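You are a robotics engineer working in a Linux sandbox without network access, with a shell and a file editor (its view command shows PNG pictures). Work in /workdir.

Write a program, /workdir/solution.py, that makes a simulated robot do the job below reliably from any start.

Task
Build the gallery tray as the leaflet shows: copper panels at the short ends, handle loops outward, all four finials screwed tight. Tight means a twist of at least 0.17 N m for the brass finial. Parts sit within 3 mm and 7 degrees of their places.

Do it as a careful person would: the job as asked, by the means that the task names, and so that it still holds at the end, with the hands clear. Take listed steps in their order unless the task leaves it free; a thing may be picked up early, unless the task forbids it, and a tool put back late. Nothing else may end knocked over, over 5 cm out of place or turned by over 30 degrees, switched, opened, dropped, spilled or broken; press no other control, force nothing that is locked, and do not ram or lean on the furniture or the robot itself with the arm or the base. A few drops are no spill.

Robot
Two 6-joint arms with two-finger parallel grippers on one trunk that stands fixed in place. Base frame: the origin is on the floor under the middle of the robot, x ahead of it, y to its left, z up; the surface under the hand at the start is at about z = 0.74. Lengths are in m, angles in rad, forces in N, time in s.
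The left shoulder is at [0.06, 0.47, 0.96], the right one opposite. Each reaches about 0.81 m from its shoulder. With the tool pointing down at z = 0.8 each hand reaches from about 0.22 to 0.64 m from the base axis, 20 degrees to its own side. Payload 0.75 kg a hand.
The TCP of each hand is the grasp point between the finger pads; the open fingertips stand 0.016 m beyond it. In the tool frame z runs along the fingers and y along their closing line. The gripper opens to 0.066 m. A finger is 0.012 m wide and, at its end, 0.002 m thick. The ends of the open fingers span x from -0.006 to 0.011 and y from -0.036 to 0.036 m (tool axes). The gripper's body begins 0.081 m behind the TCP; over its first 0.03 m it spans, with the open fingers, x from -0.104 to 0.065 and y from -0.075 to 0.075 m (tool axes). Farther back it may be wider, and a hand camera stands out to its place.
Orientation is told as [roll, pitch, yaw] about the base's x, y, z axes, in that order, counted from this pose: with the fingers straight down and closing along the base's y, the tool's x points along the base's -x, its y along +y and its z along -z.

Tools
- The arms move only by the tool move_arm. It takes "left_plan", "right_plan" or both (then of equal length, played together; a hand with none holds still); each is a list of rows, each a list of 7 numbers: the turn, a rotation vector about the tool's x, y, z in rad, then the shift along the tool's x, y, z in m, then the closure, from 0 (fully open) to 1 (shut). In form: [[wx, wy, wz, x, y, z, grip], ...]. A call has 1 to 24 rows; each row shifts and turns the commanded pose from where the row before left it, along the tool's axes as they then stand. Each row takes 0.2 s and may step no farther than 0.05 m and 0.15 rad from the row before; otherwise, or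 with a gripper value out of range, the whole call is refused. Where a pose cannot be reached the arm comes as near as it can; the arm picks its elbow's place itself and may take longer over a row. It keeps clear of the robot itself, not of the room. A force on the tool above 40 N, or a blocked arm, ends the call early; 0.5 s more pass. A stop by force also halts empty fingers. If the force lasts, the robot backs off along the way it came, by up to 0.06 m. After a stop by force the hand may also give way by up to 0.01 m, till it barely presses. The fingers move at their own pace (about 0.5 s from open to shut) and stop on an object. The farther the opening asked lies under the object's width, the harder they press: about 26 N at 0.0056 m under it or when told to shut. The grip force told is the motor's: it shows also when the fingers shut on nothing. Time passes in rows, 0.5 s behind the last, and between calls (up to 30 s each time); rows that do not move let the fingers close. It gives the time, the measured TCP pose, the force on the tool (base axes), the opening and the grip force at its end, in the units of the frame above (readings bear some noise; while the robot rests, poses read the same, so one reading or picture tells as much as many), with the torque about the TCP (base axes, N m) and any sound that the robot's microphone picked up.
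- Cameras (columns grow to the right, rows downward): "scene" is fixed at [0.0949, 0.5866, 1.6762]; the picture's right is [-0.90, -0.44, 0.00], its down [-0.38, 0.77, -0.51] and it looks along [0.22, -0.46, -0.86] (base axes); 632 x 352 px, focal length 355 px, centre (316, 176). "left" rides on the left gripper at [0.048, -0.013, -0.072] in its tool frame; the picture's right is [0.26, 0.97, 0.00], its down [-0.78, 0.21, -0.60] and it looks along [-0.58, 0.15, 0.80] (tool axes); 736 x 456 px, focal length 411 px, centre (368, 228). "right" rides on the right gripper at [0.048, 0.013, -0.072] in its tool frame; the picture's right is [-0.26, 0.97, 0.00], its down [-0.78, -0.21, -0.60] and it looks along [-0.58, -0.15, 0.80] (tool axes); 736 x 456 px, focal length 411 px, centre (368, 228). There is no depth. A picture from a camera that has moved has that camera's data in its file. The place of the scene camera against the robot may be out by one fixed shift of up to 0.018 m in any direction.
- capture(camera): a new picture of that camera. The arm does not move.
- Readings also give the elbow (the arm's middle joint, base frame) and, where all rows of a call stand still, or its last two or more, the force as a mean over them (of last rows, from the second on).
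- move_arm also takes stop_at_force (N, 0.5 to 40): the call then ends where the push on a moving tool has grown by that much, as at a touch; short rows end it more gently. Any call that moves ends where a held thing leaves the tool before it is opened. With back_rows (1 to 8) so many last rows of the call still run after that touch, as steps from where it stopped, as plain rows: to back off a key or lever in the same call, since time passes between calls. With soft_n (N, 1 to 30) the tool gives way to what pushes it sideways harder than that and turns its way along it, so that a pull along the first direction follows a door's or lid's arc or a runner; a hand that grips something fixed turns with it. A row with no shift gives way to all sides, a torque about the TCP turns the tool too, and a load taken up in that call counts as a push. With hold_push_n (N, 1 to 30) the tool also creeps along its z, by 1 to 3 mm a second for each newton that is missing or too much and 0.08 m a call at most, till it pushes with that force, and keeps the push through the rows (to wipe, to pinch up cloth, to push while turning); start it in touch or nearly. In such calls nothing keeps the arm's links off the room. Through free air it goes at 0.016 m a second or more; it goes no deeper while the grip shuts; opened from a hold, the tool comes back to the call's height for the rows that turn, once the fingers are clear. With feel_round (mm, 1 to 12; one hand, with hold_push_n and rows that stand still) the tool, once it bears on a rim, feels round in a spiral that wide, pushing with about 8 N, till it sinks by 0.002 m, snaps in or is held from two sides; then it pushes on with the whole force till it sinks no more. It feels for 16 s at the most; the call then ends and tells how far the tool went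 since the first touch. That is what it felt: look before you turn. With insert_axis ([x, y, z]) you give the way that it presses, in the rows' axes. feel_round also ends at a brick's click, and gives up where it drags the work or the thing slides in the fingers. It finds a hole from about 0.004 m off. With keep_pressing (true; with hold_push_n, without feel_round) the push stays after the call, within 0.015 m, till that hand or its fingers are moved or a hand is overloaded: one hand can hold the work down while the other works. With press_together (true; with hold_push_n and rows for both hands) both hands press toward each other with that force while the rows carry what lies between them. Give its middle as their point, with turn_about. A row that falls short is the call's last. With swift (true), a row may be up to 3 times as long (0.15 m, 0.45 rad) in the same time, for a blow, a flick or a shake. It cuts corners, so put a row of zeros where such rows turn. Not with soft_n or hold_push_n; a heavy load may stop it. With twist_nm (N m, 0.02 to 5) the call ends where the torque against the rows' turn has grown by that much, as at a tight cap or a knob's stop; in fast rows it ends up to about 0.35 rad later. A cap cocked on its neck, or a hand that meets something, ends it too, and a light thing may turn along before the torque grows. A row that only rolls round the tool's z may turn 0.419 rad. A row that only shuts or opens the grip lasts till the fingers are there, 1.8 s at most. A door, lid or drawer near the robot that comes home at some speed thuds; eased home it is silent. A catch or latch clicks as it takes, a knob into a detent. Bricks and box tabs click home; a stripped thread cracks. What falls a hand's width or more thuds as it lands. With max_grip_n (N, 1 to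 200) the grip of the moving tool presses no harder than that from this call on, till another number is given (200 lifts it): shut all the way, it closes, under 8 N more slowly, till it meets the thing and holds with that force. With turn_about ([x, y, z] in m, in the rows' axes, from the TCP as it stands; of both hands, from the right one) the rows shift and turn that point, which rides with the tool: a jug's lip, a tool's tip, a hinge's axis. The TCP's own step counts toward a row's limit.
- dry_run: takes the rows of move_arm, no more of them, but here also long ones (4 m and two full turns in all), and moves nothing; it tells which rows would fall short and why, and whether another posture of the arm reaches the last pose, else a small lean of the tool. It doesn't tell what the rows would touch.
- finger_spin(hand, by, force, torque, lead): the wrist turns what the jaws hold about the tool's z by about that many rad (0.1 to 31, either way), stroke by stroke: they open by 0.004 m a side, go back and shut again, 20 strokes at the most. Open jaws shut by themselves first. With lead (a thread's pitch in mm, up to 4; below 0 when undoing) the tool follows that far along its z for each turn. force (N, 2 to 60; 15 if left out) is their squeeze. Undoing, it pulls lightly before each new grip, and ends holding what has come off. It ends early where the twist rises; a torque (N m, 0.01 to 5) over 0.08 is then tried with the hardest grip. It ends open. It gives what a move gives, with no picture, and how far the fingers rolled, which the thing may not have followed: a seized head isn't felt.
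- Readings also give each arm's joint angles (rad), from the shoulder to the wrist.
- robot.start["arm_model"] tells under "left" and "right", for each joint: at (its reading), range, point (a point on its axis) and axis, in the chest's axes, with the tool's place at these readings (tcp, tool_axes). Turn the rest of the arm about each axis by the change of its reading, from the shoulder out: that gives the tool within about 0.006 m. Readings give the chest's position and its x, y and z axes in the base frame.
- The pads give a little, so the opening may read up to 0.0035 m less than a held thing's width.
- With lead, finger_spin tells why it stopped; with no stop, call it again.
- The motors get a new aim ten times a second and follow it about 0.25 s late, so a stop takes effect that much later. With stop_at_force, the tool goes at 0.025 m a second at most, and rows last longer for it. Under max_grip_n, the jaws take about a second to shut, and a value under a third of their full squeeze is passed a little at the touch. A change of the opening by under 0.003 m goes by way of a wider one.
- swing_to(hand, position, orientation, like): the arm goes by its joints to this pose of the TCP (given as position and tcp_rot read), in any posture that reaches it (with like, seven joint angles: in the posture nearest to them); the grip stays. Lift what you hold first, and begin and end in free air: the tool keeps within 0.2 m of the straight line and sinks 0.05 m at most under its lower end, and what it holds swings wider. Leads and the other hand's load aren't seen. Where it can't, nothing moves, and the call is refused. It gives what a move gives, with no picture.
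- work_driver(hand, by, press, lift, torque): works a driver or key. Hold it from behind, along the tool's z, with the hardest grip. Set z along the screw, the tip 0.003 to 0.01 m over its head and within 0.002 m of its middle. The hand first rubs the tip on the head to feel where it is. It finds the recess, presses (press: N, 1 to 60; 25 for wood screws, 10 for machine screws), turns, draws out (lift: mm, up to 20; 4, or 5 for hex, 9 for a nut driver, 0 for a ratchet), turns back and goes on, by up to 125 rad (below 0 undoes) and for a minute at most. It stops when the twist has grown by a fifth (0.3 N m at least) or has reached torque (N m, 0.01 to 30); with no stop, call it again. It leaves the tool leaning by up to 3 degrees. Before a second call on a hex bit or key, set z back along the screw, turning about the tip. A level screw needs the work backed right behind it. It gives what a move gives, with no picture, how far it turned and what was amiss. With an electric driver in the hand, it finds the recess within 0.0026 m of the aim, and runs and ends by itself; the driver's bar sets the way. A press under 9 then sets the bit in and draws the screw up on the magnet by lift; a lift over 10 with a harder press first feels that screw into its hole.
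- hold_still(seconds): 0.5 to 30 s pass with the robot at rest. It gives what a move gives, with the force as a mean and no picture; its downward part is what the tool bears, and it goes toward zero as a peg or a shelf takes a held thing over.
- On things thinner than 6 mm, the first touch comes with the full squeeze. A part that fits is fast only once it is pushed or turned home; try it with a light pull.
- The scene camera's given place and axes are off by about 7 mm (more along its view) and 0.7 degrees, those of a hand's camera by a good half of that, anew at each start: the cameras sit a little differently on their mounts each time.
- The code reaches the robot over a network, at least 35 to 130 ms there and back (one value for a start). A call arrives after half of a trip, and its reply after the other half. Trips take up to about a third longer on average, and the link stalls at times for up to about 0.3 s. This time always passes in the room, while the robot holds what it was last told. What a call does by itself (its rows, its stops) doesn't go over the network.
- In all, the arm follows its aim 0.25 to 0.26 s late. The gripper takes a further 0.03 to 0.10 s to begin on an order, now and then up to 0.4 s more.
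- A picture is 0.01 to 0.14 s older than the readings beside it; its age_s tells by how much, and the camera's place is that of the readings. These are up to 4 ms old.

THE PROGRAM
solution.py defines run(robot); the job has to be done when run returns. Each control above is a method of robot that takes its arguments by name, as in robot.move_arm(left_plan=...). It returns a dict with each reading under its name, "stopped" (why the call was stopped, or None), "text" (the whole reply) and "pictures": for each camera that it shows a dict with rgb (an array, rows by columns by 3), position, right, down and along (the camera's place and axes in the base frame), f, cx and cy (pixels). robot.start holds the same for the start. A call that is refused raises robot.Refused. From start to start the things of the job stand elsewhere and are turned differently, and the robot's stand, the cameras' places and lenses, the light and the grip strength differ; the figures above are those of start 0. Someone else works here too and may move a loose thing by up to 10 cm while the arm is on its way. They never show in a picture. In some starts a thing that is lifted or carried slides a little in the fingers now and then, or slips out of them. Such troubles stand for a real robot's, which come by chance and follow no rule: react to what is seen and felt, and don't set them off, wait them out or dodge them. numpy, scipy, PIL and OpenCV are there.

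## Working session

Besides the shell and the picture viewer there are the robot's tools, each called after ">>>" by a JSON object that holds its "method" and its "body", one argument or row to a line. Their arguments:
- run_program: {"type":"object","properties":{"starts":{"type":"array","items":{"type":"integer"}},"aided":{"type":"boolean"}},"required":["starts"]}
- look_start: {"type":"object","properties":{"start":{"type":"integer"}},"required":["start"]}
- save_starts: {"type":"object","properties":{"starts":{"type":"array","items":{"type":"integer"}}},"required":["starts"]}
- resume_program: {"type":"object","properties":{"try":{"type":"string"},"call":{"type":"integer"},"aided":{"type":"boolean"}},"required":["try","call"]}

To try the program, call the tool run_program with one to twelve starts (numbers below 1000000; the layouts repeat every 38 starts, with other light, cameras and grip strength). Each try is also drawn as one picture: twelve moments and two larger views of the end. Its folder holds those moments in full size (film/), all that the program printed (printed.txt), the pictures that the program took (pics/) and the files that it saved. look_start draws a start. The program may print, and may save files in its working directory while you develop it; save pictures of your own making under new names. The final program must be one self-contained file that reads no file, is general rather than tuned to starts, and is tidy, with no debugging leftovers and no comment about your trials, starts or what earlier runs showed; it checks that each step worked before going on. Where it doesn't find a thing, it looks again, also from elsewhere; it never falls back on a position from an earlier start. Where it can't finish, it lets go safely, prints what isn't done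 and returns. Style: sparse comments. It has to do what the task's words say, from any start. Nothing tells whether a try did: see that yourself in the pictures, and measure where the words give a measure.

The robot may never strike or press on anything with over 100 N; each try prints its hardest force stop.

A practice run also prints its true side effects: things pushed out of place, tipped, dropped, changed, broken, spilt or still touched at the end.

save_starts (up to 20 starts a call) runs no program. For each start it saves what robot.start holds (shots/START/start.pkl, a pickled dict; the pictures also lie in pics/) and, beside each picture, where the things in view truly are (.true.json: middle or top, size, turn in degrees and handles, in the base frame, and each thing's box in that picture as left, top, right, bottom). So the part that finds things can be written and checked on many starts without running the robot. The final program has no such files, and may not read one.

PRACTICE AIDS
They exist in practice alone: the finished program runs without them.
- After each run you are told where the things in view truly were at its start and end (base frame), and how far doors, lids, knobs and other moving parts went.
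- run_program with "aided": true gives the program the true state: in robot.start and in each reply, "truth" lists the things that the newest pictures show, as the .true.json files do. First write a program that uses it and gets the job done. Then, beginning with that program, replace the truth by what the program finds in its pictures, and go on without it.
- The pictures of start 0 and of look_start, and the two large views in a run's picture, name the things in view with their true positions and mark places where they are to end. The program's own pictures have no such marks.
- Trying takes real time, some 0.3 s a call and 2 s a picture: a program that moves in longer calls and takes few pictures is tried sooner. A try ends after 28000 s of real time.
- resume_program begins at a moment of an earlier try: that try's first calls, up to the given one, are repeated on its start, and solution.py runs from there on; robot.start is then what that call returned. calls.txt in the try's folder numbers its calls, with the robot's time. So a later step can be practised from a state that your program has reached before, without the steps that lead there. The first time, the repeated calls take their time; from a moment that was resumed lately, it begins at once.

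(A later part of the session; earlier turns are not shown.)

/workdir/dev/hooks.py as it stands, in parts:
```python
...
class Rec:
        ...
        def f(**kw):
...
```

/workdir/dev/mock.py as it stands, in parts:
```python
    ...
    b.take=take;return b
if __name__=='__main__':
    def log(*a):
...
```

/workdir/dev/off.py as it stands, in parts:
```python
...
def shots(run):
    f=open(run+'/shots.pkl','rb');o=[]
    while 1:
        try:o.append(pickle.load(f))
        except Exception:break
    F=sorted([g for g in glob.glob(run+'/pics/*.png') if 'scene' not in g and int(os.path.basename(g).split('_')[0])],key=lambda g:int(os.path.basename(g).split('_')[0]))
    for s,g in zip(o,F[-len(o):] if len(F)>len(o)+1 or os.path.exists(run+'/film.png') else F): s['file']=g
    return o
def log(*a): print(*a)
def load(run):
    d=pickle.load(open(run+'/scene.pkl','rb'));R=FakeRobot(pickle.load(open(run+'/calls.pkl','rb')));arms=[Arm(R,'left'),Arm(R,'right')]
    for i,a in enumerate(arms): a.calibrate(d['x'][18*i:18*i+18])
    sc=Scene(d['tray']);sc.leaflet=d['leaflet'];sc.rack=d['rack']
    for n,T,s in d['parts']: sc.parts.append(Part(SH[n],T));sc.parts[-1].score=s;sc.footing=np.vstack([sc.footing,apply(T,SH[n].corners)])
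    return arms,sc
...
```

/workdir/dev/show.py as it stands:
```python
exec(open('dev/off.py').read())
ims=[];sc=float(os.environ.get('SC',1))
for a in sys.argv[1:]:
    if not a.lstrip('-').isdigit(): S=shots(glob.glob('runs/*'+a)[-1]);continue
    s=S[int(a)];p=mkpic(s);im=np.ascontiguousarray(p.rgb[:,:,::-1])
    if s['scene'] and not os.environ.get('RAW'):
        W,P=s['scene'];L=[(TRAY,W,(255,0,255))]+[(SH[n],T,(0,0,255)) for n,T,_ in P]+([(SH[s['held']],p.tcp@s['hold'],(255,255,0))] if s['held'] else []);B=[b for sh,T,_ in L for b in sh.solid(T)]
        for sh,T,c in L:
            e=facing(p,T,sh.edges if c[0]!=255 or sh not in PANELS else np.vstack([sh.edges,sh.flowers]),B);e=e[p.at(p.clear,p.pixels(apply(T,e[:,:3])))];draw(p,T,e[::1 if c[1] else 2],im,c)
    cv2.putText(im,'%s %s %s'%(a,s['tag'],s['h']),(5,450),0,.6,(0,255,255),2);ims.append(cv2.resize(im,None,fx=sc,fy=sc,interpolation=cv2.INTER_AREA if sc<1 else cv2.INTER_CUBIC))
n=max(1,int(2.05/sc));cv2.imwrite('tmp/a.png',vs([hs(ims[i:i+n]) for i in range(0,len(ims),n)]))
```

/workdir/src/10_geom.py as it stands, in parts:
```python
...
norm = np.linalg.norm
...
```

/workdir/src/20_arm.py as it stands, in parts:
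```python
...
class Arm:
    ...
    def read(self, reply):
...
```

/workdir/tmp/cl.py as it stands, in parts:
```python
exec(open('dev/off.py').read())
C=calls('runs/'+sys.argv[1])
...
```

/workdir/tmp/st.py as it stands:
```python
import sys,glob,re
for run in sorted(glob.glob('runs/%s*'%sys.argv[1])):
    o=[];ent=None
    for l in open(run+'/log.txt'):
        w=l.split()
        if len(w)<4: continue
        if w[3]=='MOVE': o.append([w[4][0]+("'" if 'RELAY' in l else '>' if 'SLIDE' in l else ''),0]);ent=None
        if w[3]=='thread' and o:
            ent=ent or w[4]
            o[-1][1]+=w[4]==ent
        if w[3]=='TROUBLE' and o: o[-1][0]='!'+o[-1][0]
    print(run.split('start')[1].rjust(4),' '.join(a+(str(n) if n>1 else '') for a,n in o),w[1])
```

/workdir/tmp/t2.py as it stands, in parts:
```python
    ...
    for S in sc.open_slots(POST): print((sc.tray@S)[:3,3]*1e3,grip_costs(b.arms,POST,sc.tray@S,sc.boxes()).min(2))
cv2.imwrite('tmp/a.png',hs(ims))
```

View /workdir/start0/pics/000_scene.png

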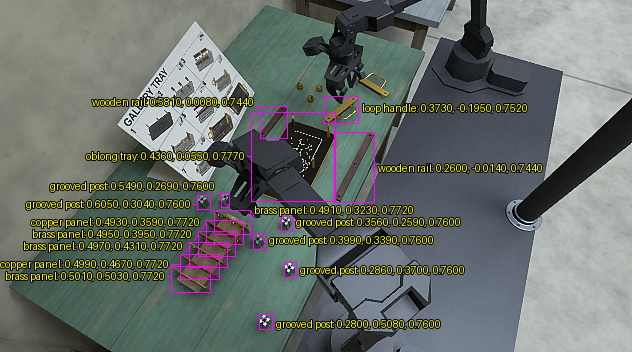

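```bash
cd /workdir && export OMP_NUM_THREADS=1; python3 tmp/st.py 020; python3 tmp/st.py 019;  python3 tmp/st.py 018; for r in runs/0{16,17,18,19,20}_*; do echo $r; grep -E "TROUBLE|reply" $r/log.txt | grep -v -E "twist|dev drop" | cut -c1-170 | head -14; done; du -sh runs; df -h . | tail -1
```

```text
1001 p p p p !p p p b' !b b !b !b8 !c' !c r !r !h !h !f f !f' f' !f 1200s
1003 !p p p p p p p4 !b !b b !b c2 c !r !r !h !h f !f !f !f 1012s
1007 p p p p p p !b !b b !b !c c !r r> r !h !h !f !f !f' !f' 881s
1009 p p p p !p p p !b !b b b !c' !c r !r !h !h !f !f !f !f 1000s
 101 p p p p p p' p !b'8 b' b b b b !!!!!!c'5 1206s
 107 !p p p p p p p b b b b c c r r> r h h f f f' f2 f' !f f' f 1692s
  19 p p p p p p b2 b b b c' c c r r> r h h' h f f f' f !f' !f' f' f 1531s
  20 !p p !p p p !p !p8 !p8 p !p8 !p8 !p8 !p8 !p8 !p8 1872s
  77 p p p p p' p p' p b' b b' b b' b b c' c c !r r r> r h h f f f' f f' f 1766s
  79 p p p p !!!!!!p 365s
  81 p p !p p !p p4 !!!!!!p3 518s
  98 !p p p p !p p !p !p !p !p !p7 !!!!!!p 722s
   1 p p !p p p p2 p' p b' b b' !b !b'6 !b'6 c' c3 c2 !r 1028s
  13 p p !p p p p p' p b' b3 b4 b b c' !c c !!c' r r !h h h' h f f f' f f' f 1910s
  15 !p p p p p p !p6 p3 b b !b6 b b c c r r h h' h f f !f' f' !!f2 1796s
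  19 p p p p p p2 !b6 b !b6 !b6 c5 !c6 !c6 !c6 1284s
  20 p p p p p p' p b b2 b !b6 !b6 !b6 c' !c !!c r !r !r r> r h h' h f f f' f f' f 1853s
   3  139s
   6 p p p p p4 p' p b b b b c' c c r !r> r> r h h' h f4 f f' f f' f 1609s
   8 p p p p p p b b b b c c2 r r> r> !r6 r2 h h' h f f !f' f' !!f 1450s
runs/016_start28
runs/017_start28
[82 474s p13]   reply move_arm {'stopped': 'stopped in row 11 (right hand): the torque grew by the amount asked; the commanded pose is now the measured one', 'stopped in 
[88 482s p14]   reply move_arm {'stopped': 'stopped in row 5 (right hand): the torque grew by the amount asked; the commanded pose is now the measured one', 'stopped in r
[94 491s p15]   reply move_arm {'stopped': 'stopped in row 11 (right hand): the torque grew by the amount asked; the commanded pose is now the measured one', 'stopped in 
[100 497s p16]   reply move_arm {'stopped': 'stopped in row 3 (right hand): the torque grew by the amount asked; the commanded pose is now the measured one', 'stopped in 
[106 504s p17]   reply move_arm {'stopped': 'stopped in row 6 (right hand): the torque grew by the amount asked; the commanded pose is now the measured one', 'stopped in 
[112 513s p18]   reply move_arm {'stopped': 'stopped in row 11 (right hand): the torque grew by the amount asked; the commanded pose is now the measured one', 'stopped in
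[118 526s p19]   reply move_arm {'stopped': 'stopped in row 23 (right hand): the torque grew by the amount asked; the commanded pose is now the measured one', 'stopped in
runs/018_start1
[157 269s p55]   reply move_arm {'stopped': 'stopped in row 9 (left hand): the held thing left the tool; the commanded pose is now the measured one', 'stopped in row 9 (l
[157 269s p55] TROUBLE stopped in row 9 (left hand): the held thing left the tool; the commanded pose is now the measured one
[381 627s p100]   reply move_arm {'stopped': 'stopped in row 7 (right hand): the held thing left the tool; the commanded pose is now the measured one', 'stopped in row 7 
[381 627s p100] TROUBLE stopped in row 7 (right hand): the held thing left the tool; the commanded pose is now the measured one
[436 711s p111] TROUBLE the brass panel does not go in
[504 810s p124] TROUBLE the brass panel does not go in
[645 1021s p150] TROUBLE the right arm fell short
[650 1028s p151]   reply move_arm {'stopped': 'stopped in row 7 (right hand): the held thing left the tool; the commanded pose is now the measured one', 'heard': 'thud', 
    raise Failed(self.reply["stopped"] or f"the {self.name} arm fell short")
    raise Failed(self.reply["stopped"] or f"the {self.name} arm fell short")
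runs/018_start13
[154 261s p54]   reply move_arm {'stopped': 'stopped in row 3 (left hand): the held thing left the tool; the commanded pose is now the measured one', 'stopped in row 3 (l
[154 261s p54] TROUBLE stopped in row 3 (left hand): the held thing left the tool; the commanded pose is now the measured one
[470 739s p116] TROUBLE the copper panel is not in the fingers
[623 998s p171] TROUBLE the copper panel is not in the fingers
[710 1142s p207] TROUBLE a copper panel is nowhere to be seen
[772 1231s p220] TROUBLE the handle is not in the fingers
[910 1457s p247]   reply move_arm {'stopped': 'stopped in row 6 (right hand): the torque grew by the amount asked; the commanded pose is now the measured one', 'stopped i
[968 1533s p255]   reply move_arm {'stopped': 'stopped in row 7 (right hand): the torque grew by the amount asked; the commanded pose is now the measured one', 'stopped i
[1079 1710s p272]   reply move_arm {'stopped': 'stopped in row 5 (left hand): the torque grew by the amount asked; the commanded pose is now the measured one', 'stopped i
[1184 1892s p290]   reply move_arm {'stopped': 'stopped in row 5 (left hand): the torque grew by the amount asked; the commanded pose is now the measured one', 'stopped i
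runs/018_start15
[101 165s p43]   reply move_arm {'stopped': 'stopped in row 7 (left hand): the held thing left the tool; the commanded pose is now the measured one', 'stopped in row 7 (l
[101 165s p43] TROUBLE stopped in row 7 (left hand): the held thing left the tool; the commanded pose is now the measured one
[291 514s p81] TROUBLE the post does not go in
[448 794s p111] TROUBLE the brass panel does not go in
[780 1378s p174]   reply move_arm {'stopped': 'stopped in row 9 (right hand): the torque grew by the amount asked; the commanded pose is now the measured one', 'stopped i
[865 1539s p187]   reply move_arm {'stopped': 'stopped in row 10 (right hand): the torque grew by the amount asked; the commanded pose is now the measured one', 'stopped 
[891 1577s p191] TROUBLE the finial is not in the fingers
[988 1765s p209]   reply move_arm {'stopped': 'stopped in row 6 (left hand): the torque grew by the amount asked; the commanded pose is now the measured one', 'stopped in
[1005 1786s p211] TROUBLE a finial or its place is out of reach
[1005 1786s p211] TROUBLE a finial or its place is out of reach
runs/018_start19
[308 511s p82] TROUBLE the brass panel does not go in
[420 679s p102] TROUBLE the brass panel does not go in
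[517 820s p118] TROUBLE the brass panel does not go in
[658 1024s p141] TROUBLE the copper panel does not go in
[734 1128s p154] TROUBLE the copper panel does not go in
[806 1227s p167] TROUBLE the copper panel does not go in
runs/018_start20
[403 662s p102] TROUBLE the brass panel does not go in
[482 781s p115] TROUBLE the brass panel does not go in
[556 893s p127] TROUBLE the brass panel does not go in
[606 967s p137] TROUBLE the copper panel is not in the fingers
[638 1016s p144] TROUBLE a copper panel or its place is out of reach
[638 1016s p144] TROUBLE a copper panel or its place is out of reach
[671 1065s p151] TROUBLE the fingers do not get down to the rail
[676 1077s p152]   reply move_arm {'left hand out of reach, approached as far as the arm can': 'row 5 (row 5: joint 2 at its end (1 is at the shoulder); short by 0.01 m a
[679 1080s p153] TROUBLE the left arm fell short
[850 1369s p185]   reply move_arm {'stopped': 'stopped in row 9 (right hand): the torque grew by the amount asked; the commanded pose is now the measured one', 'stopped i
[933 1503s p198]   reply move_arm {'stopped': 'stopped in row 10 (right hand): the torque grew by the amount asked; the commanded pose is now the measured one', 'stopped 
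[1018 1649s p213]   reply move_arm {'stopped': 'stopped in row 15 (left hand): the torque grew by the amount asked; the commanded pose is now the measured one', 'stopped 
[1130 1837s p230]   reply move_arm {'stopped': 'stopped in row 6 (left hand): the torque grew by the amount asked; the commanded pose is now the measured one', 'stopped i
runs/018_start3
[44 86s p19]   reply move_arm {'right hand out of reach, approached as far as the arm can': "row 14 (row 14: the arm would meet the robot's body; short by 0.006 m and 0.0
[87 139s p40]   reply move_arm {'left hand out of reach, approached as far as the arm can': "row 7 (row 7: the arm would meet the robot's body; short by 0.009 m and 0.105
runs/018_start6
[481 784s p122] TROUBLE a rail is not where it was
[684 1137s p163]   reply move_arm {'stopped': 'stopped in row 11 (right hand): the torque grew by the amount asked; the commanded pose is now the measured one', 'stopped 
[776 1284s p176]   reply move_arm {'stopped': 'stopped in row 8 (right hand): the torque grew by the amount asked; the commanded pose is now the measured one', 'stopped i
[849 1408s p189]   reply move_arm {'stopped': 'stopped in row 15 (left hand): the torque grew by the amount asked; the commanded pose is now the measured one', 'stopped i
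[960 1592s p206]   reply move_arm {'stopped': 'stopped in row 6 (left hand): the torque grew by the amount asked; the commanded pose is now the measured one', 'stopped in
runs/018_start8
[525 836s p125] TROUBLE the rail does not go in
[694 1105s p158]   reply move_arm {'stopped': 'stopped in row 10 (right hand): the torque grew by the amount asked; the commanded pose is now the measured one', 'stopped 
[787 1242s p171]   reply move_arm {'stopped': 'stopped in row 11 (right hand): the torque grew by the amount asked; the commanded pose is now the measured one', 'stopped 
[805 1266s p174] TROUBLE a finial is not where it was
[895 1424s p191]   reply move_arm {'stopped': 'stopped in row 7 (left hand): the torque grew by the amount asked; the commanded pose is now the measured one', 'stopped in
[911 1439s p193] TROUBLE a finial or its place is out of reach
[911 1439s p193] TROUBLE a finial or its place is out of reach
runs/019_start19
runs/019_start20
runs/020_start1001
[221 361s p66] TROUBLE a post is not where it should be
[458 712s p121] TROUBLE the brass panel does not go in
[704 1078s p176]   reply move_arm {'stopped': 'stopped in row 9 (right hand): the torque grew by the amount asked; the commanded pose is now the measured one', 'stopped i
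runs/020_start1003
[101 184s p43] TROUBLE the post is not in the fingers
[480 742s p128]   reply move_arm {'heard': 'thud'}
[528 815s p140]   reply move_arm {'heard': 'thud'}
[580 900s p151]   reply move_arm {'stopped': 'stopped in row 4 (right hand): the held thing left the tool; the commanded pose is now the measured one', 'stopped in row 4 
runs/020_start1007
[477 716s p128]   reply move_arm {'heard': 'thud'}
[523 783s p140]   reply move_arm {'heard': 'thud'}
[546 817s p146]   reply move_arm {'heard': 'thud'}
[581 873s p156] TROUBLE a finial is not where it should be
runs/020_start1009
[218 349s p66] TROUBLE a post is not where it should be
[488 770s p135]   reply move_arm {'heard': 'thud'}
[605 945s p165]   reply move_arm {'heard': 'thud'}
runs/020_start101
[362 565s p90] TROUBLE the brass panel does not go in
[586 865s p136] TROUBLE the left arm fell short
[587 866s p136] TROUBLE the left arm fell short
[646 953s p147] TROUBLE the copper panel does not go in
[703 1038s p158] TROUBLE the copper panel does not go in
[760 1122s p169] TROUBLE the copper panel does not go in
[817 1206s p180] TROUBLE the copper panel does not go in
runs/020_start107
[105 183s p46]   reply move_arm {'stopped': 'stopped in row 9 (left hand): the held thing left the tool; the commanded pose is now the measured one', 'stopped in row 9 (l
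[105 183s p46] TROUBLE stopped in row 9 (left hand): the held thing left the tool; the commanded pose is now the measured one
[675 1049s p159]   reply move_arm {'stopped': 'stopped in row 10 (right hand): the torque grew by the amount asked; the commanded pose is now the measured one', 'stopped 
[765 1190s p172]   reply move_arm {'stopped': 'stopped in row 8 (right hand): the torque grew by the amount asked; the commanded pose is now the measured one', 'stopped i
[890 1391s p191]   reply move_arm {'stopped': 'stopped in row 7 (left hand): the torque grew by the amount asked; the commanded pose is now the measured one', 'stopped in
[936 1463s p200] TROUBLE a finial is not where it should be
[1040 1671s p220]   reply move_arm {'stopped': 'stopped in row 6 (left hand): the torque grew by the amount asked; the commanded pose is now the measured one', 'stopped i
runs/020_start19
[649 1001s p151]   reply move_arm {'stopped': 'stopped in row 11 (right hand): the torque grew by the amount asked; the commanded pose is now the measured one', 'stopped 
[735 1133s p164]   reply move_arm {'stopped': 'stopped in row 10 (right hand): the torque grew by the amount asked; the commanded pose is now the measured one', 'stopped 
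[838 1305s p180]   reply move_arm {'stopped': 'stopped in row 6 (left hand): the torque grew by the amount asked; the commanded pose is now the measured one', 'stopped in
[857 1330s p183] TROUBLE a finial is not where it should be
[863 1345s p186] TROUBLE a finial is not where it should be
[957 1510s p202]   reply move_arm {'stopped': 'stopped in row 6 (left hand): the torque grew by the amount asked; the commanded pose is now the measured one', 'stopped in
runs/020_start20
[100 185s p43]   reply move_arm {'stopped': 'stopped in row 13 (left hand): the held thing left the tool; the commanded pose is now the measured one', 'heard': 'thud', 's
[100 185s p43] TROUBLE stopped in row 13 (left hand): the held thing left the tool; the commanded pose is now the measured one
[276 506s p107]   reply move_arm {'stopped': 'stopped in row 9 (left hand): the held thing left the tool; the commanded pose is now the measured one', 'stopped in row 9 (
[276 506s p107] TROUBLE stopped in row 9 (left hand): the held thing left the tool; the commanded pose is now the measured one
[360 634s p123] TROUBLE the post is not in the fingers
[441 779s p138] TROUBLE the post does not go in
[522 924s p152] TROUBLE the post does not go in
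[631 1114s p171] TROUBLE the post does not go in
[713 1261s p185] TROUBLE the post does not go in
[799 1417s p200] TROUBLE the post does not go in
[880 1561s p214] TROUBLE the post does not go in
[966 1717s p229] TROUBLE the post does not go in
[1052 1872s p244] TROUBLE the post does not go in
runs/020_start77
[565 868s p140] TROUBLE a rail is not where it should be
[824 1254s p180]   reply move_arm {'stopped': 'stopped in row 10 (right hand): the torque grew by the amount asked; the commanded pose is now the measured one', 'stopped 
[908 1390s p193]   reply move_arm {'stopped': 'stopped in row 10 (right hand): the torque grew by the amount asked; the commanded pose is now the measured one', 'stopped 
[924 1406s p194]   reply move_arm {'right hand out of reach, approached as far as the arm can': "row 1 (row 1: the arm can't take that pose from this posture; short by 0.
[1017 1569s p209]   reply move_arm {'stopped': 'stopped in row 7 (left hand): the torque grew by the amount asked; the commanded pose is now the measured one', 'stopped i
[1127 1748s p225]   reply move_arm {'stopped': 'stopped in row 6 (left hand): the torque grew by the amount asked; the commanded pose is now the measured one', 'stopped i
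runs/020_start79
[44 80s p19]   reply move_arm {'right hand out of reach, approached as far as the arm can': "row 14 (row 14: the arm would meet the robot's body; short by 0.005 m and 0.0
[226 365s p68] TROUBLE a post or its place is out of reach
[226 365s p68] TROUBLE a post or its place is out of reach
[226 365s p68] TROUBLE a post or its place is out of reach
[226 365s p68] TROUBLE a post or its place is out of reach
[226 365s p68] TROUBLE a post or its place is out of reach
[226 365s p68] TROUBLE a post or its place is out of reach
runs/020_start81
[155 262s p54]   reply move_arm {'stopped': 'stopped in row 16 (left hand): the held thing left the tool; the commanded pose is now the measured one', 'heard': 'thud', 's
[155 262s p54] TROUBLE stopped in row 16 (left hand): the held thing left the tool; the commanded pose is now the measured one
[192 323s p63] TROUBLE a post is not where it should be
[312 518s p84] TROUBLE a post or its place is out of reach
[312 518s p84] TROUBLE a post or its place is out of reach
[312 518s p84] TROUBLE a post or its place is out of reach
[312 518s p84] TROUBLE a post or its place is out of reach
[312 518s p84] TROUBLE a post or its place is out of reach
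[312 518s p84] TROUBLE a post or its place is out of reach
runs/020_start98
[87 130s p40]   reply move_arm {'left hand out of reach, approached as far as the arm can': "row 4 (row 4: the arm would meet the robot's body; short by 0.003 m and 0.0 r
[169 309s p74] TROUBLE the post is not in the fingers
[263 445s p93] TROUBLE the post is not in the fingers
[299 500s p101]   reply move_arm {'left hand out of reach, approached as far as the arm can': "row 2 (row 2: the arm would meet the robot's body; short by 0.012 m and 0.0
[304 504s p102] TROUBLE the fingers do not get down to the post
[310 513s p103]   reply move_arm {'left hand out of reach, approached as far as the arm can': "row 2 (row 2: the arm would meet the robot's body; short by 0.014 m and 0.0
[315 518s p104] TROUBLE the fingers do not get down to the post
[321 527s p105]   reply move_arm {'left hand out of reach, approached as far as the arm can': "row 2 (row 2: the arm would meet the robot's body; short by 0.017 m and 0.0
[321 527s p105] TROUBLE the left arm fell short
[328 536s p106]   reply move_arm {'left hand out of reach, approached as far as the arm can': "row 2 (row 2: the arm would meet the robot's body; short by 0.014 m and 0.0
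[333 540s p107] TROUBLE the fingers do not get down to the post
[400 640s p120] TROUBLE a post is not where it should be
[454 722s p129] TROUBLE a post or its place is out of reach
[454 722s p129] TROUBLE a post or its place is out of reach
3.3G	runs
/dev/vda        252G  5.0G   77G   7% /Traceback (most recent call last):
  File "/workdir/tmp/st.py", line 12, in <module>
    print(run.split('start')[1].rjust(4),' '.join(a+(str(n) if n>1 else '') for a,n in o),w[1])
                                                                                          ^
NameError: name 'w' is not defined
```

```bash
cd /workdir && export OMP_NUM_THREADS=1; cat > tmp/d1.py <<'E'
exec(open('dev/off.py').read())
import re
CASES=[]
for n in (1001,1003,1007,1009):
    run='runs/020_start%d'%n;cur=None
    for l in open(run+'/log.txt'):
        w=l.split()
        if len(w)>3 and w[3]=='TROUBLE': cur=None
        if len(w)>3 and w[3]=='DROPPIC':
            name=' '.join(w[4:6]) if w[5]=='panel' else w[4]
            if cur is None: cur=[run,name,np.array(list(map(float,l[l.rindex('[')+1:l.rindex(']')].split())))*1e-3,[]];CASES.append(cur)
            cur[3].append(int(w[2][1:-1]))
if __name__=='__main__':
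    for i,c in enumerate(CASES):
        S=shots(c[0]);t=S[c[3][0]]['truth'];key=c[1].split()[0] if 'panel' not in c[1] else c[1]
        t=sorted([x for x in t if key in x['name']],key=lambda x:norm(np.array(x['centre'][:2])-c[2][:2]))[:1]
        print(i,c[0][-4:],c[1],c[2]*1e3,c[3],[{k:v for k,v in x.items() if k in('centre','yaw','size')} for x in t])
E
python3 tmp/d1.py
```

```text
0 1001 brass panel [355.2  61.  844.5] [91, 92, 93, 94] [{'centre': [0.357, 0.063, 0.77], 'size': [0.112, 0.003, 0.039], 'yaw': -90.0}]
1 1001 brass panel [490.5 363.5 866.2] [104, 105, 106, 107] [{'centre': [0.488, 0.366, 0.772], 'size': [0.112, 0.003, 0.039], 'yaw': -8.0}]
2 1001 copper panel [494.5 400.7 866.9] [127, 128, 129, 130] [{'centre': [0.491, 0.386, 0.768], 'size': [0.112, 0.003, 0.039], 'yaw': -8.0}]
3 1001 copper panel [481.7 292.7 867.4] [134, 135, 136, 137] [{'centre': [0.48, 0.295, 0.772], 'size': [0.112, 0.003, 0.039], 'yaw': -7.0}]
4 1001 rail [587.1  97.  833.5] [145, 146, 147] [{'centre': [0.587, 0.102, 0.744], 'size': [0.274, 0.022, 0.009], 'yaw': 86.0}]
5 1001 handle [ 366.5 -262.8  842. ] [150, 151, 152, 153] [{'centre': [0.367, -0.261, 0.752], 'size': [0.063, 0.149, 0.023], 'yaw': -67.0}]
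6 1001 handle [ 336.6 -455.3  859.6] [156, 157, 158, 159] [{'centre': [0.367, -0.261, 0.752], 'size': [0.063, 0.149, 0.023], 'yaw': -67.0}]
7 1001 finial [ 481.6 -305.9  846.1] [162, 163, 164, 165] []
8 1001 finial [ 665.6 -298.4  842.3] [181, 182, 183, 184] []
9 1001 finial [296.2  32.8 843.4] [190, 191, 192, 193] []
10 1003 brass panel [475.1 270.7 867.7] [84, 85, 86, 87] [{'centre': [0.475, 0.268, 0.772], 'size': [0.112, 0.003, 0.039], 'yaw': -2.0}]
11 1003 brass panel [523.9 295.2 867.7] [91, 92, 93, 94] [{'centre': [0.579, 0.299, 0.768], 'size': [0.112, 0.003, 0.039], 'yaw': -6.0}]
12 1003 brass panel [480.5 379.1 865.7] [104, 105, 106, 107] [{'centre': [0.482, 0.376, 0.772], 'size': [0.112, 0.003, 0.039], 'yaw': -2.0}]
13 1003 rail [288.2 134.1 837.7] [123, 124, 125, 126] [{'centre': [0.289, 0.13, 0.744], 'size': [0.274, 0.022, 0.009], 'yaw': -90.0}]
14 1003 rail [482.5  61.1 847.6] [129, 130, 131, 132] [{'centre': [0.557, 0.054, 0.744], 'size': [0.274, 0.022, 0.009], 'yaw': -82.0}]
15 1003 handle [ 342.5 -175.7  839.9] [135, 136, 137, 138] [{'centre': [0.34, -0.18, 0.752], 'size': [0.063, 0.149, 0.023], 'yaw': -119.0}]
16 1003 handle [ 402.4 -326.6  860. ] [141, 142, 143, 144] [{'centre': [0.34, -0.18, 0.752], 'size': [0.063, 0.149, 0.023], 'yaw': -119.0}]
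17 1003 finial [ 570.  -303.4  842.9] [155, 156, 157, 158] []
18 1003 finial [ 509.6 -145.1  841.8] [161, 162, 163, 164] []
19 1003 finial [ 452.8 -229.5  842.5] [167, 168, 169, 170] []
20 1007 brass panel [497.3 234.  863.5] [76, 77, 78, 79] [{'centre': [0.451, 0.247, 0.741], 'size': [0.112, 0.003, 0.039], 'yaw': -2.0}]
21 1007 brass panel [437.1 469.1 866.9] [83, 84, 85, 86] [{'centre': [0.441, 0.468, 0.772], 'size': [0.112, 0.003, 0.039], 'yaw': -7.0}]
22 1007 brass panel [419.6 289.6 867.2] [96, 97, 98, 99] [{'centre': [0.422, 0.306, 0.768], 'size': [0.112, 0.003, 0.039], 'yaw': -7.0}]
23 1007 copper panel [436.2 434.4 864.9] [103, 104, 105, 106] [{'centre': [0.436, 0.432, 0.772], 'size': [0.112, 0.003, 0.039], 'yaw': -7.0}]
24 1007 rail [451.4  43.3 836.5] [116, 117, 118, 119] [{'centre': [0.422, 0.044, 0.775], 'size': [0.274, 0.022, 0.009], 'yaw': -93.0}]
25 1007 handle [ 362.3 -121.   859.1] [129, 130, 131, 132] [{'centre': [0.319, -0.173, 0.752], 'size': [0.063, 0.149, 0.023], 'yaw': -79.0}]
26 1007 handle [ 315.9 -284.1  843.2] [135, 136, 137, 138] [{'centre': [0.319, -0.173, 0.752], 'size': [0.063, 0.149, 0.023], 'yaw': -79.0}]
27 1007 finial [ 445.3 -194.3  859.6] [141, 142, 143, 144] []
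28 1007 finial [323.  -77.4 858.1] [147, 148, 149, 150] []
29 1007 finial [ 629.4 -318.4  844.1] [153, 154, 155, 156] []
30 1009 brass panel [485.4 210.5 867. ] [92, 93, 94, 95] [{'centre': [0.492, 0.179, 0.753], 'size': [0.112, 0.003, 0.039], 'yaw': 2.0}]
31 1009 brass panel [486.2 282.5 867.1] [99, 100, 101, 102] [{'centre': [0.488, 0.299, 0.768], 'size': [0.112, 0.003, 0.039], 'yaw': 2.0}]
32 1009 copper panel [482.6 356.4 865.3] [118, 119, 120, 121] [{'centre': [0.485, 0.374, 0.763], 'size': [0.112, 0.003, 0.039], 'yaw': 2.0}]
33 1009 copper panel [485.2 247.4 865.6] [125, 126, 127, 128] [{'centre': [0.488, 0.264, 0.765], 'size': [0.112, 0.003, 0.039], 'yaw': 2.0}]
34 1009 rail [ 575.2 -108.6  850.5] [136, 137, 138, 139] [{'centre': [0.599, -0.182, 0.744], 'size': [0.274, 0.022, 0.009], 'yaw': -92.0}]
35 1009 handle [ 449.7 -124.   857.2] [142, 143, 144, 145] [{'centre': [0.398, -0.179, 0.752], 'size': [0.063, 0.149, 0.023], 'yaw': -97.0}]
36 1009 handle [ 418.9 -402.1  842.4] [148, 149, 150, 151] [{'centre': [0.398, -0.179, 0.752], 'size': [0.063, 0.149, 0.023], 'yaw': -97.0}]
37 1009 finial [ 542.  -214.7  844.1] [154, 155, 156, 157] []
38 1009 finial [ 488.7 -181.2  858.4] [160, 161, 162, 163] []
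39 1009 finial [ 437.9 -237.8  859.4] [166, 167, 168, 169] []
40 1009 finial [ 482.  -187.8  826.9] [172, 173, 174, 175] []
```

```bash
cd /workdir && export OMP_NUM_THREADS=1; cat > tmp/d2.py <<'E'
__name__='x';exec(open('tmp/d1.py').read())
ims=[]
for i in map(int,sys.argv[2:]):
    c=CASES[i];S=shots(c[0])
    for k in c[3][:int(sys.argv[1])]:
        im=cv2.imread(S[k]['file'])[0:330,110:630].copy();cv2.putText(im,'%d %s'%(i,c[1]),(5,20),0,.6,(0,255,255),2);ims.append(cv2.resize(im,None,fx=.75,fy=.75,interpolation=cv2.INTER_AREA))
cv2.imwrite('tmp/a.png',vs([hs(ims[i:i+4]) for i in range(0,len(ims),4)]))
E
python3 tmp/d2.py 2 2 11 20 22 30 31 32 33
```

```text
(no output)
```

View /workdir/tmp/a.png

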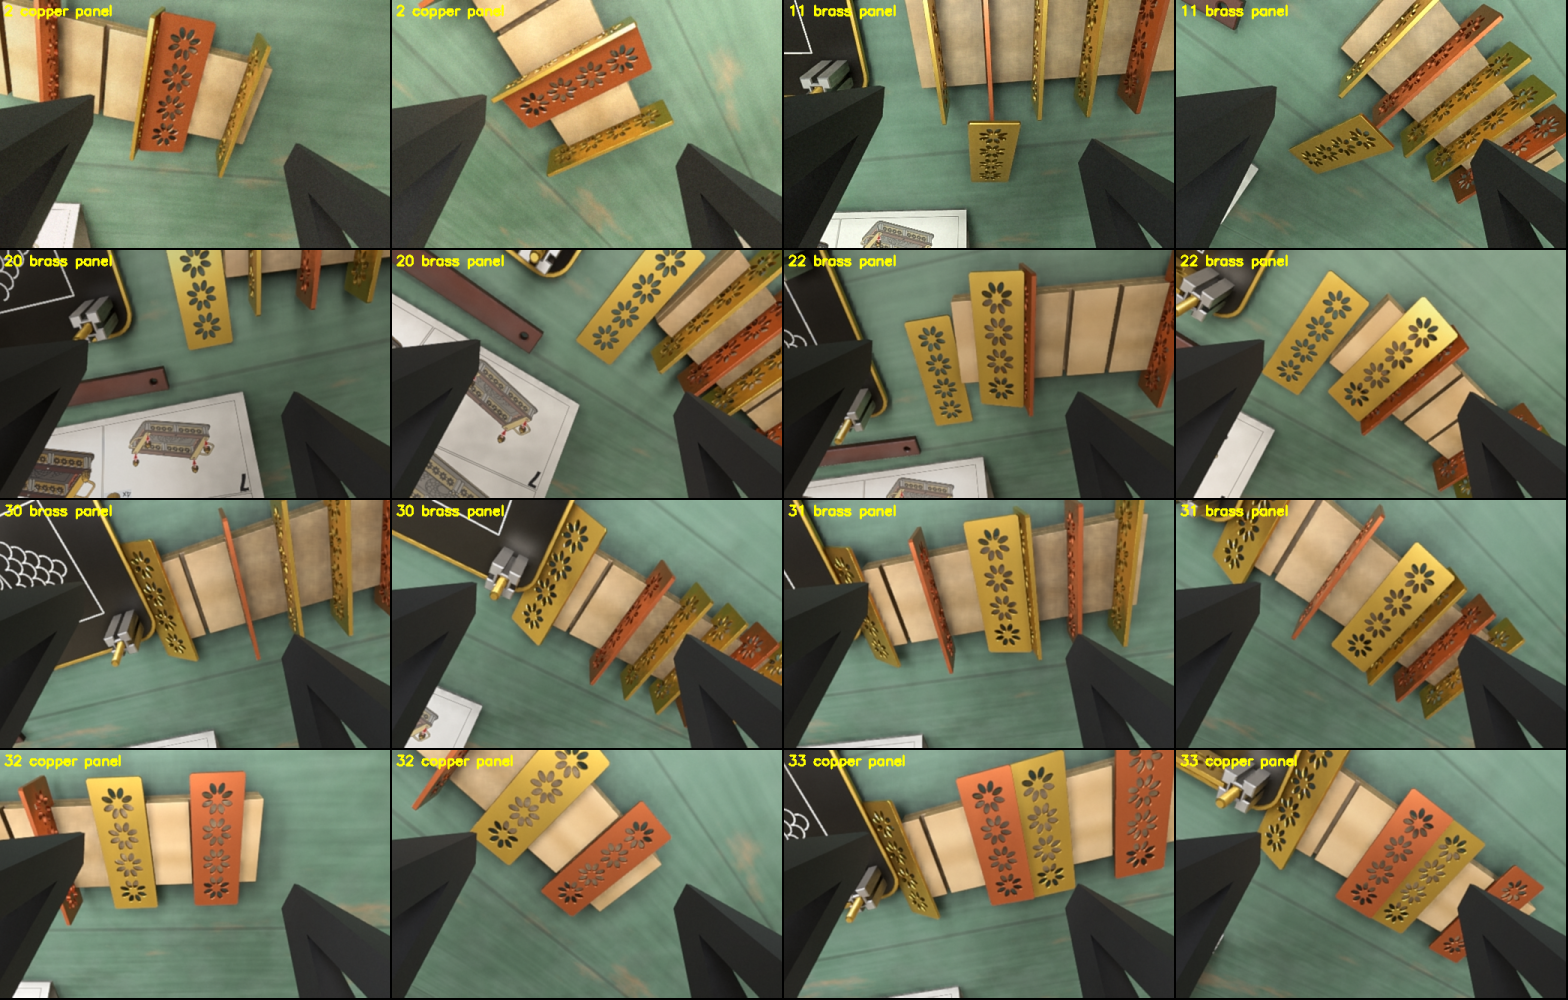

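```bash
cd /workdir && export OMP_NUM_THREADS=1; python3 tmp/d2.py 1 7 8 9 17 18 19 27 28 29 37 38 39 40 6 16 25 26 35 36 24
```

```text
(no output)
```

View /workdir/tmp/a.png

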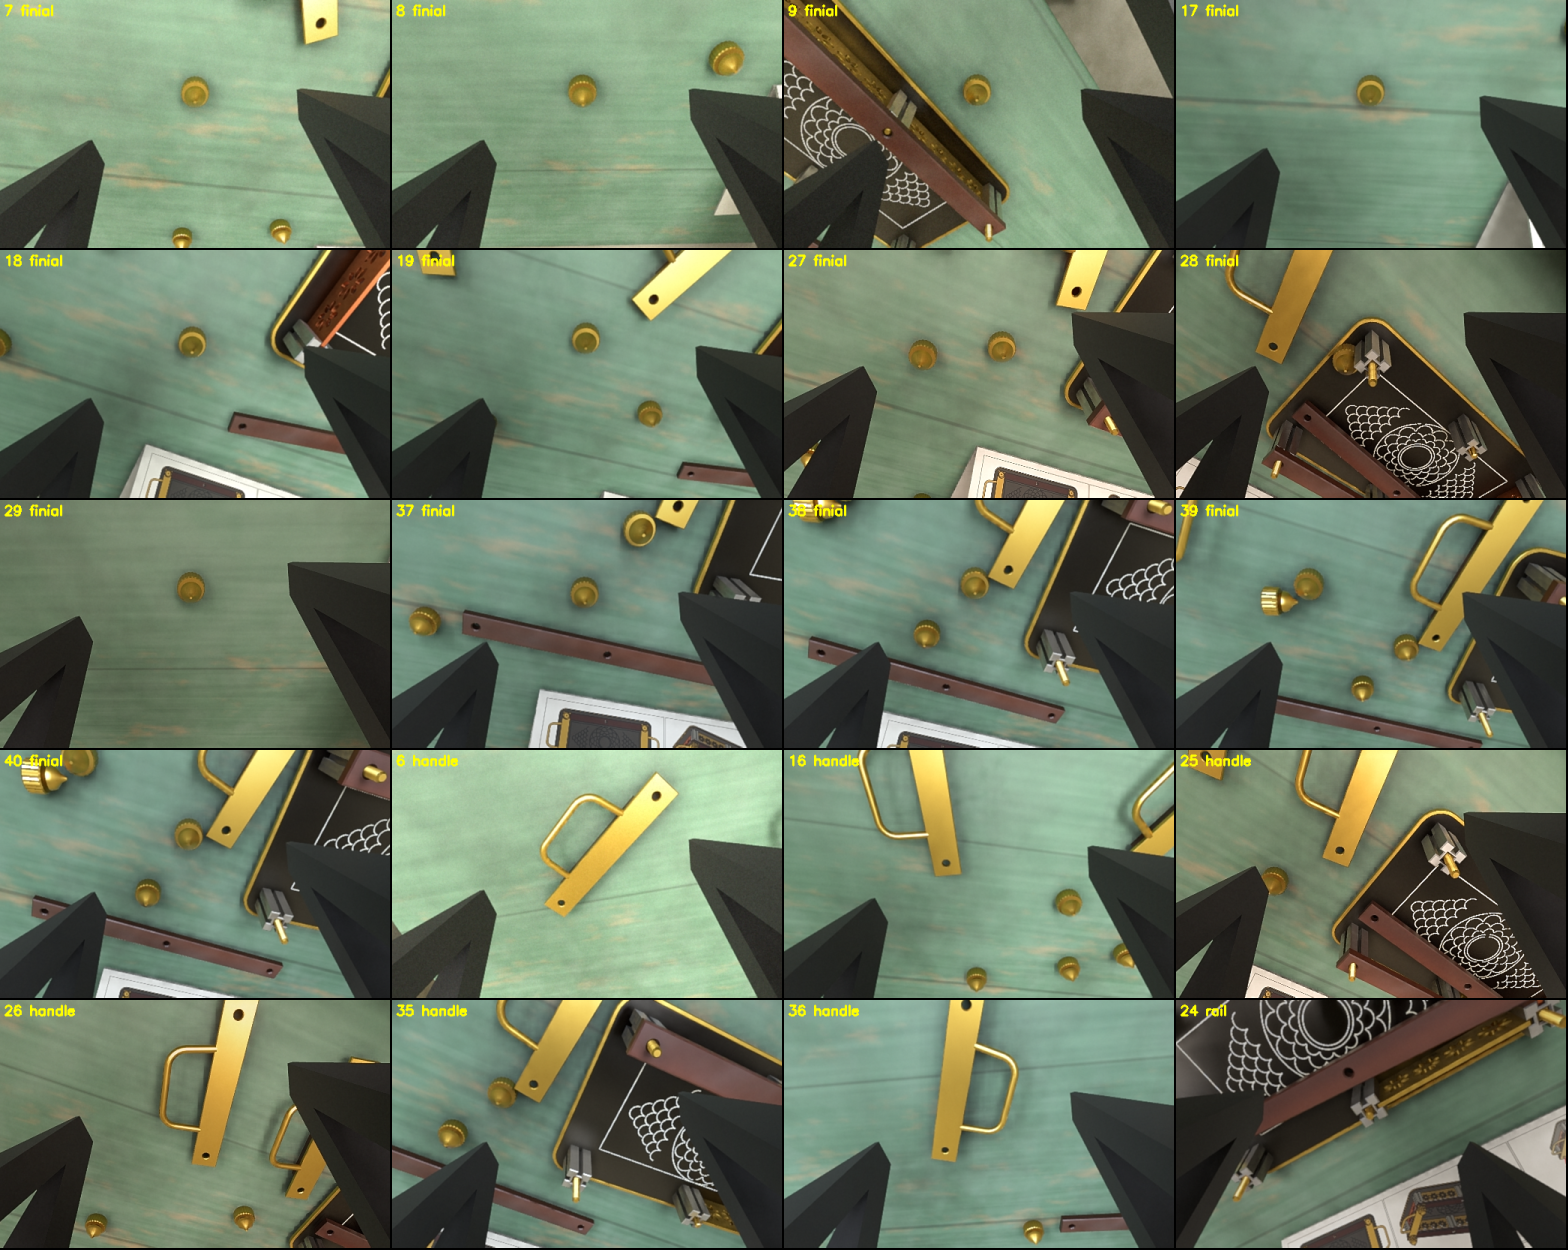

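```bash
cd /workdir && export OMP_NUM_THREADS=1; cat > tmp/h7.py <<'E'
exec(open('dev/off.py').read())
for run in sorted(glob.glob('runs/018*')+glob.glob('runs/020*')+glob.glob('runs/015*')):
    try: arms,sc=load(run)
    except Exception as e: continue
    print(run[5:].ljust(14),[a.eye[:3,3]*1e3 for a in arms])
E
python3 tmp/h7.py; grep -h -E " taken" runs/020_start{101,19,77,107,100?}/log.txt | awk '{print $1,$3,$5,$9,$10,$11,$12,$13}' | column -c 200; SC=0.68 python3 dev/show.py 020_start101 79 81 128 130 020_start19 72 74
```

```text
015_start0     [array([ 53.15, -18.27, -75.29]), array([ 43.39,  14.44, -70.1 ])]
015_start13    [array([ 47.81, -10.66, -65.09]), array([ 44.23,  16.3 , -68.6 ])]
015_start15    [array([ 53.01, -14.67, -80.1 ]), array([ 50.11,  14.12, -73.11])]
015_start28    [array([ 50.77, -14.53, -74.7 ]), array([ 49.73,  12.84, -72.17])]
015_start29    [array([ 47.59, -14.85, -70.27]), array([ 49.93,   6.96, -72.4 ])]
018_start1     [array([ 50.36, -16.94, -73.98]), array([ 53.46,  12.56, -78.51])]
018_start13    [array([ 47.84, -10.64, -65.13]), array([ 44.19,  16.24, -68.44])]
018_start15    [array([ 52.99, -14.65, -80.09]), array([ 50.26,  14.15, -73.32])]
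018_start19    [array([ 48.82, -10.25, -74.64]), array([ 44.05,  10.11, -70.11])]
018_start20    [array([ 48.09, -10.58, -72.08]), array([ 40.86,  10.22, -67.54])]
018_start6     [array([ 49.71, -10.8 , -71.82]), array([ 46.63,  14.41, -69.68])]
018_start8     [array([ 43.39, -14.66, -70.92]), array([ 55.01,  18.87, -77.73])]
020_start1001  [array([ 52.15, -14.5 , -71.48]), array([ 49.58,  13.15, -71.54])]
020_start1003  [array([ 48.53, -15.57, -69.64]), array([ 50.74,  11.93, -66.6 ])]
020_start1007  [array([ 50.22, -11.65, -70.96]), array([ 41.31,  13.45, -74.93])]
020_start1009  [array([ 48.61, -11.86, -70.19]), array([ 54.06,  13.28, -76.39])]
020_start101   [array([ 46.87,  -5.82, -75.15]), array([ 53.03,  12.78, -81.94])]
020_start107   [array([ 51.55, -10.95, -76.22]), array([ 48.58,  10.27, -70.36])]
020_start19    [array([ 48.79, -10.27, -74.79]), array([ 44.15,  10.14, -70.37])]
020_start20    [array([ 48.15, -10.64, -72.03]), array([ 41.  ,  10.22, -67.37])]
020_start77    [array([ 50.49, -11.73, -79.18]), array([ 48.91,  16.78, -72.83])]
020_start79    [array([ 50.86, -12.12, -71.21]), array([ 45.67,  15.4 , -72.34])]
020_start81    [array([ 44.81, -12.43, -67.19]), array([ 49.88,  13.06, -72.35])]
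020_start98    [array([ 49.46, -13.5 , -71.62]), array([ 43.94,  15.38, -76.21])]bash: column: command not found
```

View /workdir/tmp/a.png

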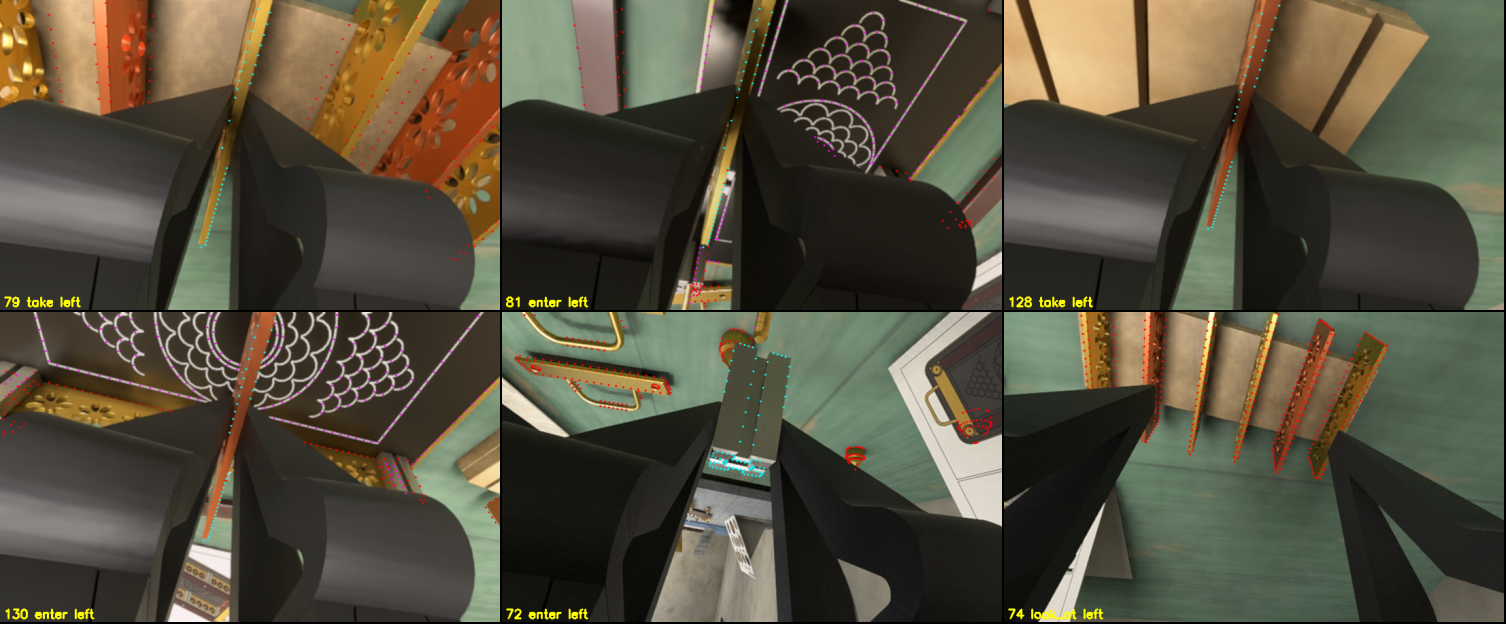

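```bash
cd /workdir && export OMP_NUM_THREADS=1; cat > tmp/h8.py <<'E'
import sys,glob,re
import numpy as np
for run in sorted(glob.glob('runs/%s*'%sys.argv[1])):
    cur=None;o=[]
    for l in open(run+'/log.txt'):
        w=l.replace('[',' ').replace(']',' ').split()
        if len(w)<4: continue
        if w[3]=='MOVE':
            cur=None
            if w[5]=='panel': cur=[run[-4:],w[2],w[4][0],w[7][0],'t'+w[14],'x'+w[15]];o.append(cur)
        if cur is None: continue
        if w[3] in('taken','load'): cur.append('%s%.2f(%d,%.1f,%.1f)'%(w[3][0],float(w[4]),float(w[6]),float(w[8]),float(w[10])))
        if w[3]=='thread': cur.append('T%.0f'%float(w[5]))
        if w[3]=='seated': cur.append('ok')
    for c in o:
        if len(c)>7: print(' '.join(c)[:190])
E
python3 tmp/h8.py 020
```

```text
1001 p82 b l t0 x0 t0.57(0,-1.2,0.4) l0.63(0,0.0,0.4) l0.55(0,0.4,-0.4) T-12 ok
1001 p94 b l t20 x-1 t0.49(0,-1.2,0.8) l0.63(0,0.4,-0.4) l0.67(0,-0.0,0.0) T-9 ok
1001 p107 b l t0 x0 t0.54(0,-0.8,-0.0) l0.63(0,-0.4,-1.6) l0.57(0,0.0,-0.0) T0 l0.63(0,-0.0,0.0) T-0 l0.60(0,-0.0,-0.0) T-0 l0.60(0,0.0,0.4) T0 l0.64(0,0.0,-0.0) l0.58(0,-0.0,0.0) T-0 l0.61(
1003 p94 b l t0 x0 t0.57(0,-0.8,1.2) l0.59(0,-0.4,0.4) l0.59(0,-0.0,-0.4) T-12 ok
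1003 p107 c l t-30 x9 t0.57(0,-2.0,2.0) l0.42(0,-0.0,-0.0) l0.50(0,-0.4,-0.4) T-4 l0.46(-60,1.9,0.2) T-8 ok
1003 p114 c l t0 x0 t0.66(0,-3.6,0.8) l0.57(0,0.0,0.4) l0.64(0,-0.0,0.0) T-11 ok
1007 p86 b l t0 x0 t0.51(0,-0.8,0.4) l0.50(0,-0.0,0.8) l0.46(0,0.0,0.0) T-11 ok
1007 p106 c l t0 x0 t0.18(0,9.2,-4.4) l0.51(0,-0.8,0.8) l0.57(0,-0.0,-0.0) T-10 ok
1009 p102 b l t10 x-1 t0.39(0,-1.2,0.0) l0.50(0,1.2,-1.6) l0.45(0,0.4,-0.4) T-9 ok
1009 p108 b l t0 x0 t0.39(0,-2.4,-0.8) l0.60(0,0.0,-0.0) l0.58(0,0.0,0.0) T-10 ok
t101 p76 b l t0 x0 t0.22(0,8.8,4.0) l0.18(195,6.6,-4.9) l0.26(90,-2.6,-3.4) T-8 l0.25(-30,3.8,2.6) T-9 l0.15(90,-0.2,-3.7) T-9 l0.23(75,-0.7,-2.5) T-7 l0.17(30,9.0,-1.5) l0.20(-90,5.3,-8.5) 
t101 p92 b l t10 x-16 t0.19(0,-3.2,5.6) l0.15(-90,4.0,-2.1) l0.20(-30,-1.0,5.0) T-10 ok
t101 p97 b l t38 x-20 t0.19(0,2.8,-6.0) l0.23(300,-9.9,-7.5) l0.24(300,-3.5,-19.1) T-11 ok
t101 p104 b l t-20 x7 t0.14(0,-0.8,-3.6) l0.15(-240,7.0,-0.0) l0.20(-165,-4.2,3.8) T-10 ok
t101 p110 b l t10 x-16 t0.20(0,-2.0,0.4) l0.32(0,0.4,-0.4) l0.28(0,-0.4,1.2) T-11 ok
t101 p116 b l t0 x0 t0.17(0,-10.0,5.6) l0.25(180,7.4,-4.5) l0.26(0,-1.6,1.2) T-10 ok
t101 p125 c l t10 x-1 t0.19(0,9.6,2.8) l0.25(-90,-0.3,4.7) l0.33(-120,0.6,4.2) T-7 l0.27(0,0.4,3.6) T-9 l0.24(270,-7.0,-4.1) T-10 l0.20(90,-2.2,-0.1) T-6 l0.28(-255,3.6,15.7) l0.14(-105,13.3
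t107 p84 b l t0 x0 t0.27(0,-2.0,2.0) l0.43(0,0.0,0.8) l0.33(0,0.0,0.4) T-10 ok
t107 p90 b l t-10 x4 t0.28(0,0.8,2.0) l0.45(0,-0.0,0.8) l0.39(0,-0.0,-0.0) T-9 ok
t107 p96 b l t0 x0 t0.33(0,-3.6,2.8) l0.47(0,0.0,0.0) l0.42(0,-0.0,0.0) T-9 ok
t107 p102 b l t0 x0 t0.30(0,-1.2,2.0) l0.48(0,-0.4,0.8) l0.45(0,0.0,0.4) T-9 ok
t107 p108 c l t10 x-1 t0.33(0,-0.8,2.0) l0.53(0,-0.0,0.8) l0.53(0,-0.0,-0.0) T-10 ok
t107 p114 c l t-10 x4 t0.32(0,-1.6,2.0) l0.46(0,0.0,1.2) l0.33(0,-0.0,0.4) T-9 ok
rt19 p73 b l t-20 x7 t0.43(0,0.4,-1.6) l0.30(0,0.8,2.4) l0.20(-90,2.5,0.9) T-5 l0.25(120,-2.9,0.2) T-9 ok
rt19 p80 b l t-10 x4 t0.40(0,1.2,-1.6) l0.53(0,0.0,0.8) l0.47(0,-0.0,0.4) T-9 ok
rt19 p86 b l t0 x0 t0.39(0,-1.2,-1.2) l0.33(0,-0.4,0.8) l0.46(0,0.0,-0.4) T-9 ok
rt19 p92 b l t0 x0 t0.40(0,0.8,-0.8) l0.51(0,0.4,-0.4) l0.47(0,-0.4,0.4) T-12 ok
rt19 p98 c l t0 x0 t0.42(0,-0.8,-1.2) l0.48(0,-0.0,0.4) l0.54(0,-0.4,0.0) T-12 ok
rt19 p103 c r t20 x-16 t0.40(0,-0.4,0.0) l0.62(0,-0.4,0.0) l0.47(0,0.0,-0.4) T-10 ok
rt19 p109 c l t0 x0 t0.46(0,1.2,-1.2) l0.48(0,0.0,0.4) l0.54(0,0.4,-0.4) T-9 ok
rt77 p80 b l t20 x-1 t0.16(0,0.0,6.4) l0.65(0,2.0,-1.6) l0.68(0,-0.0,-0.0) T-9 ok
rt77 p85 b r t0 x0 t0.59(0,-1.2,0.4) l0.64(0,0.4,-0.4) l0.63(0,-0.4,-0.0) T-9 ok
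rt77 p91 b l t20 x-1 t0.22(0,1.2,-0.4) l0.68(0,0.4,-0.8) l0.69(0,-0.0,0.0) T-9 ok
rt77 p96 b r t20 x-16 t0.33(0,-1.2,1.2) l0.58(0,0.4,-0.8) l0.59(0,-0.0,-0.0) T-9 ok
rt77 p102 b l t20 x-1 t0.34(0,0.8,0.0) l0.66(0,0.4,-1.2) l0.68(0,0.0,-0.0) T-10 ok
rt77 p107 b r t0 x0 t0.56(0,-0.4,0.8) l0.67(0,0.0,-0.4) l0.61(0,0.4,0.0) T-10 ok
rt77 p113 b l t20 x-1 t0.38(0,0.0,-0.4) l0.64(0,0.4,-1.2) l0.68(0,-0.0,0.0) T-8 ok
rt77 p119 c l t20 x-1 t0.46(0,0.4,-1.2) l0.46(-30,0.6,1.0) l0.44(0,0.0,0.0) T-8 ok
rt77 p124 c r t20 x-16 t0.15(0,-2.0,2.0) l0.57(0,-1.6,-0.4) l0.50(0,-0.0,0.4) T-10 ok
rt77 p130 c l t20 x-1 t0.24(0,0.0,-0.8) l0.35(-45,1.3,1.3) l0.36(0,-0.0,-0.4) T-10 ok
```

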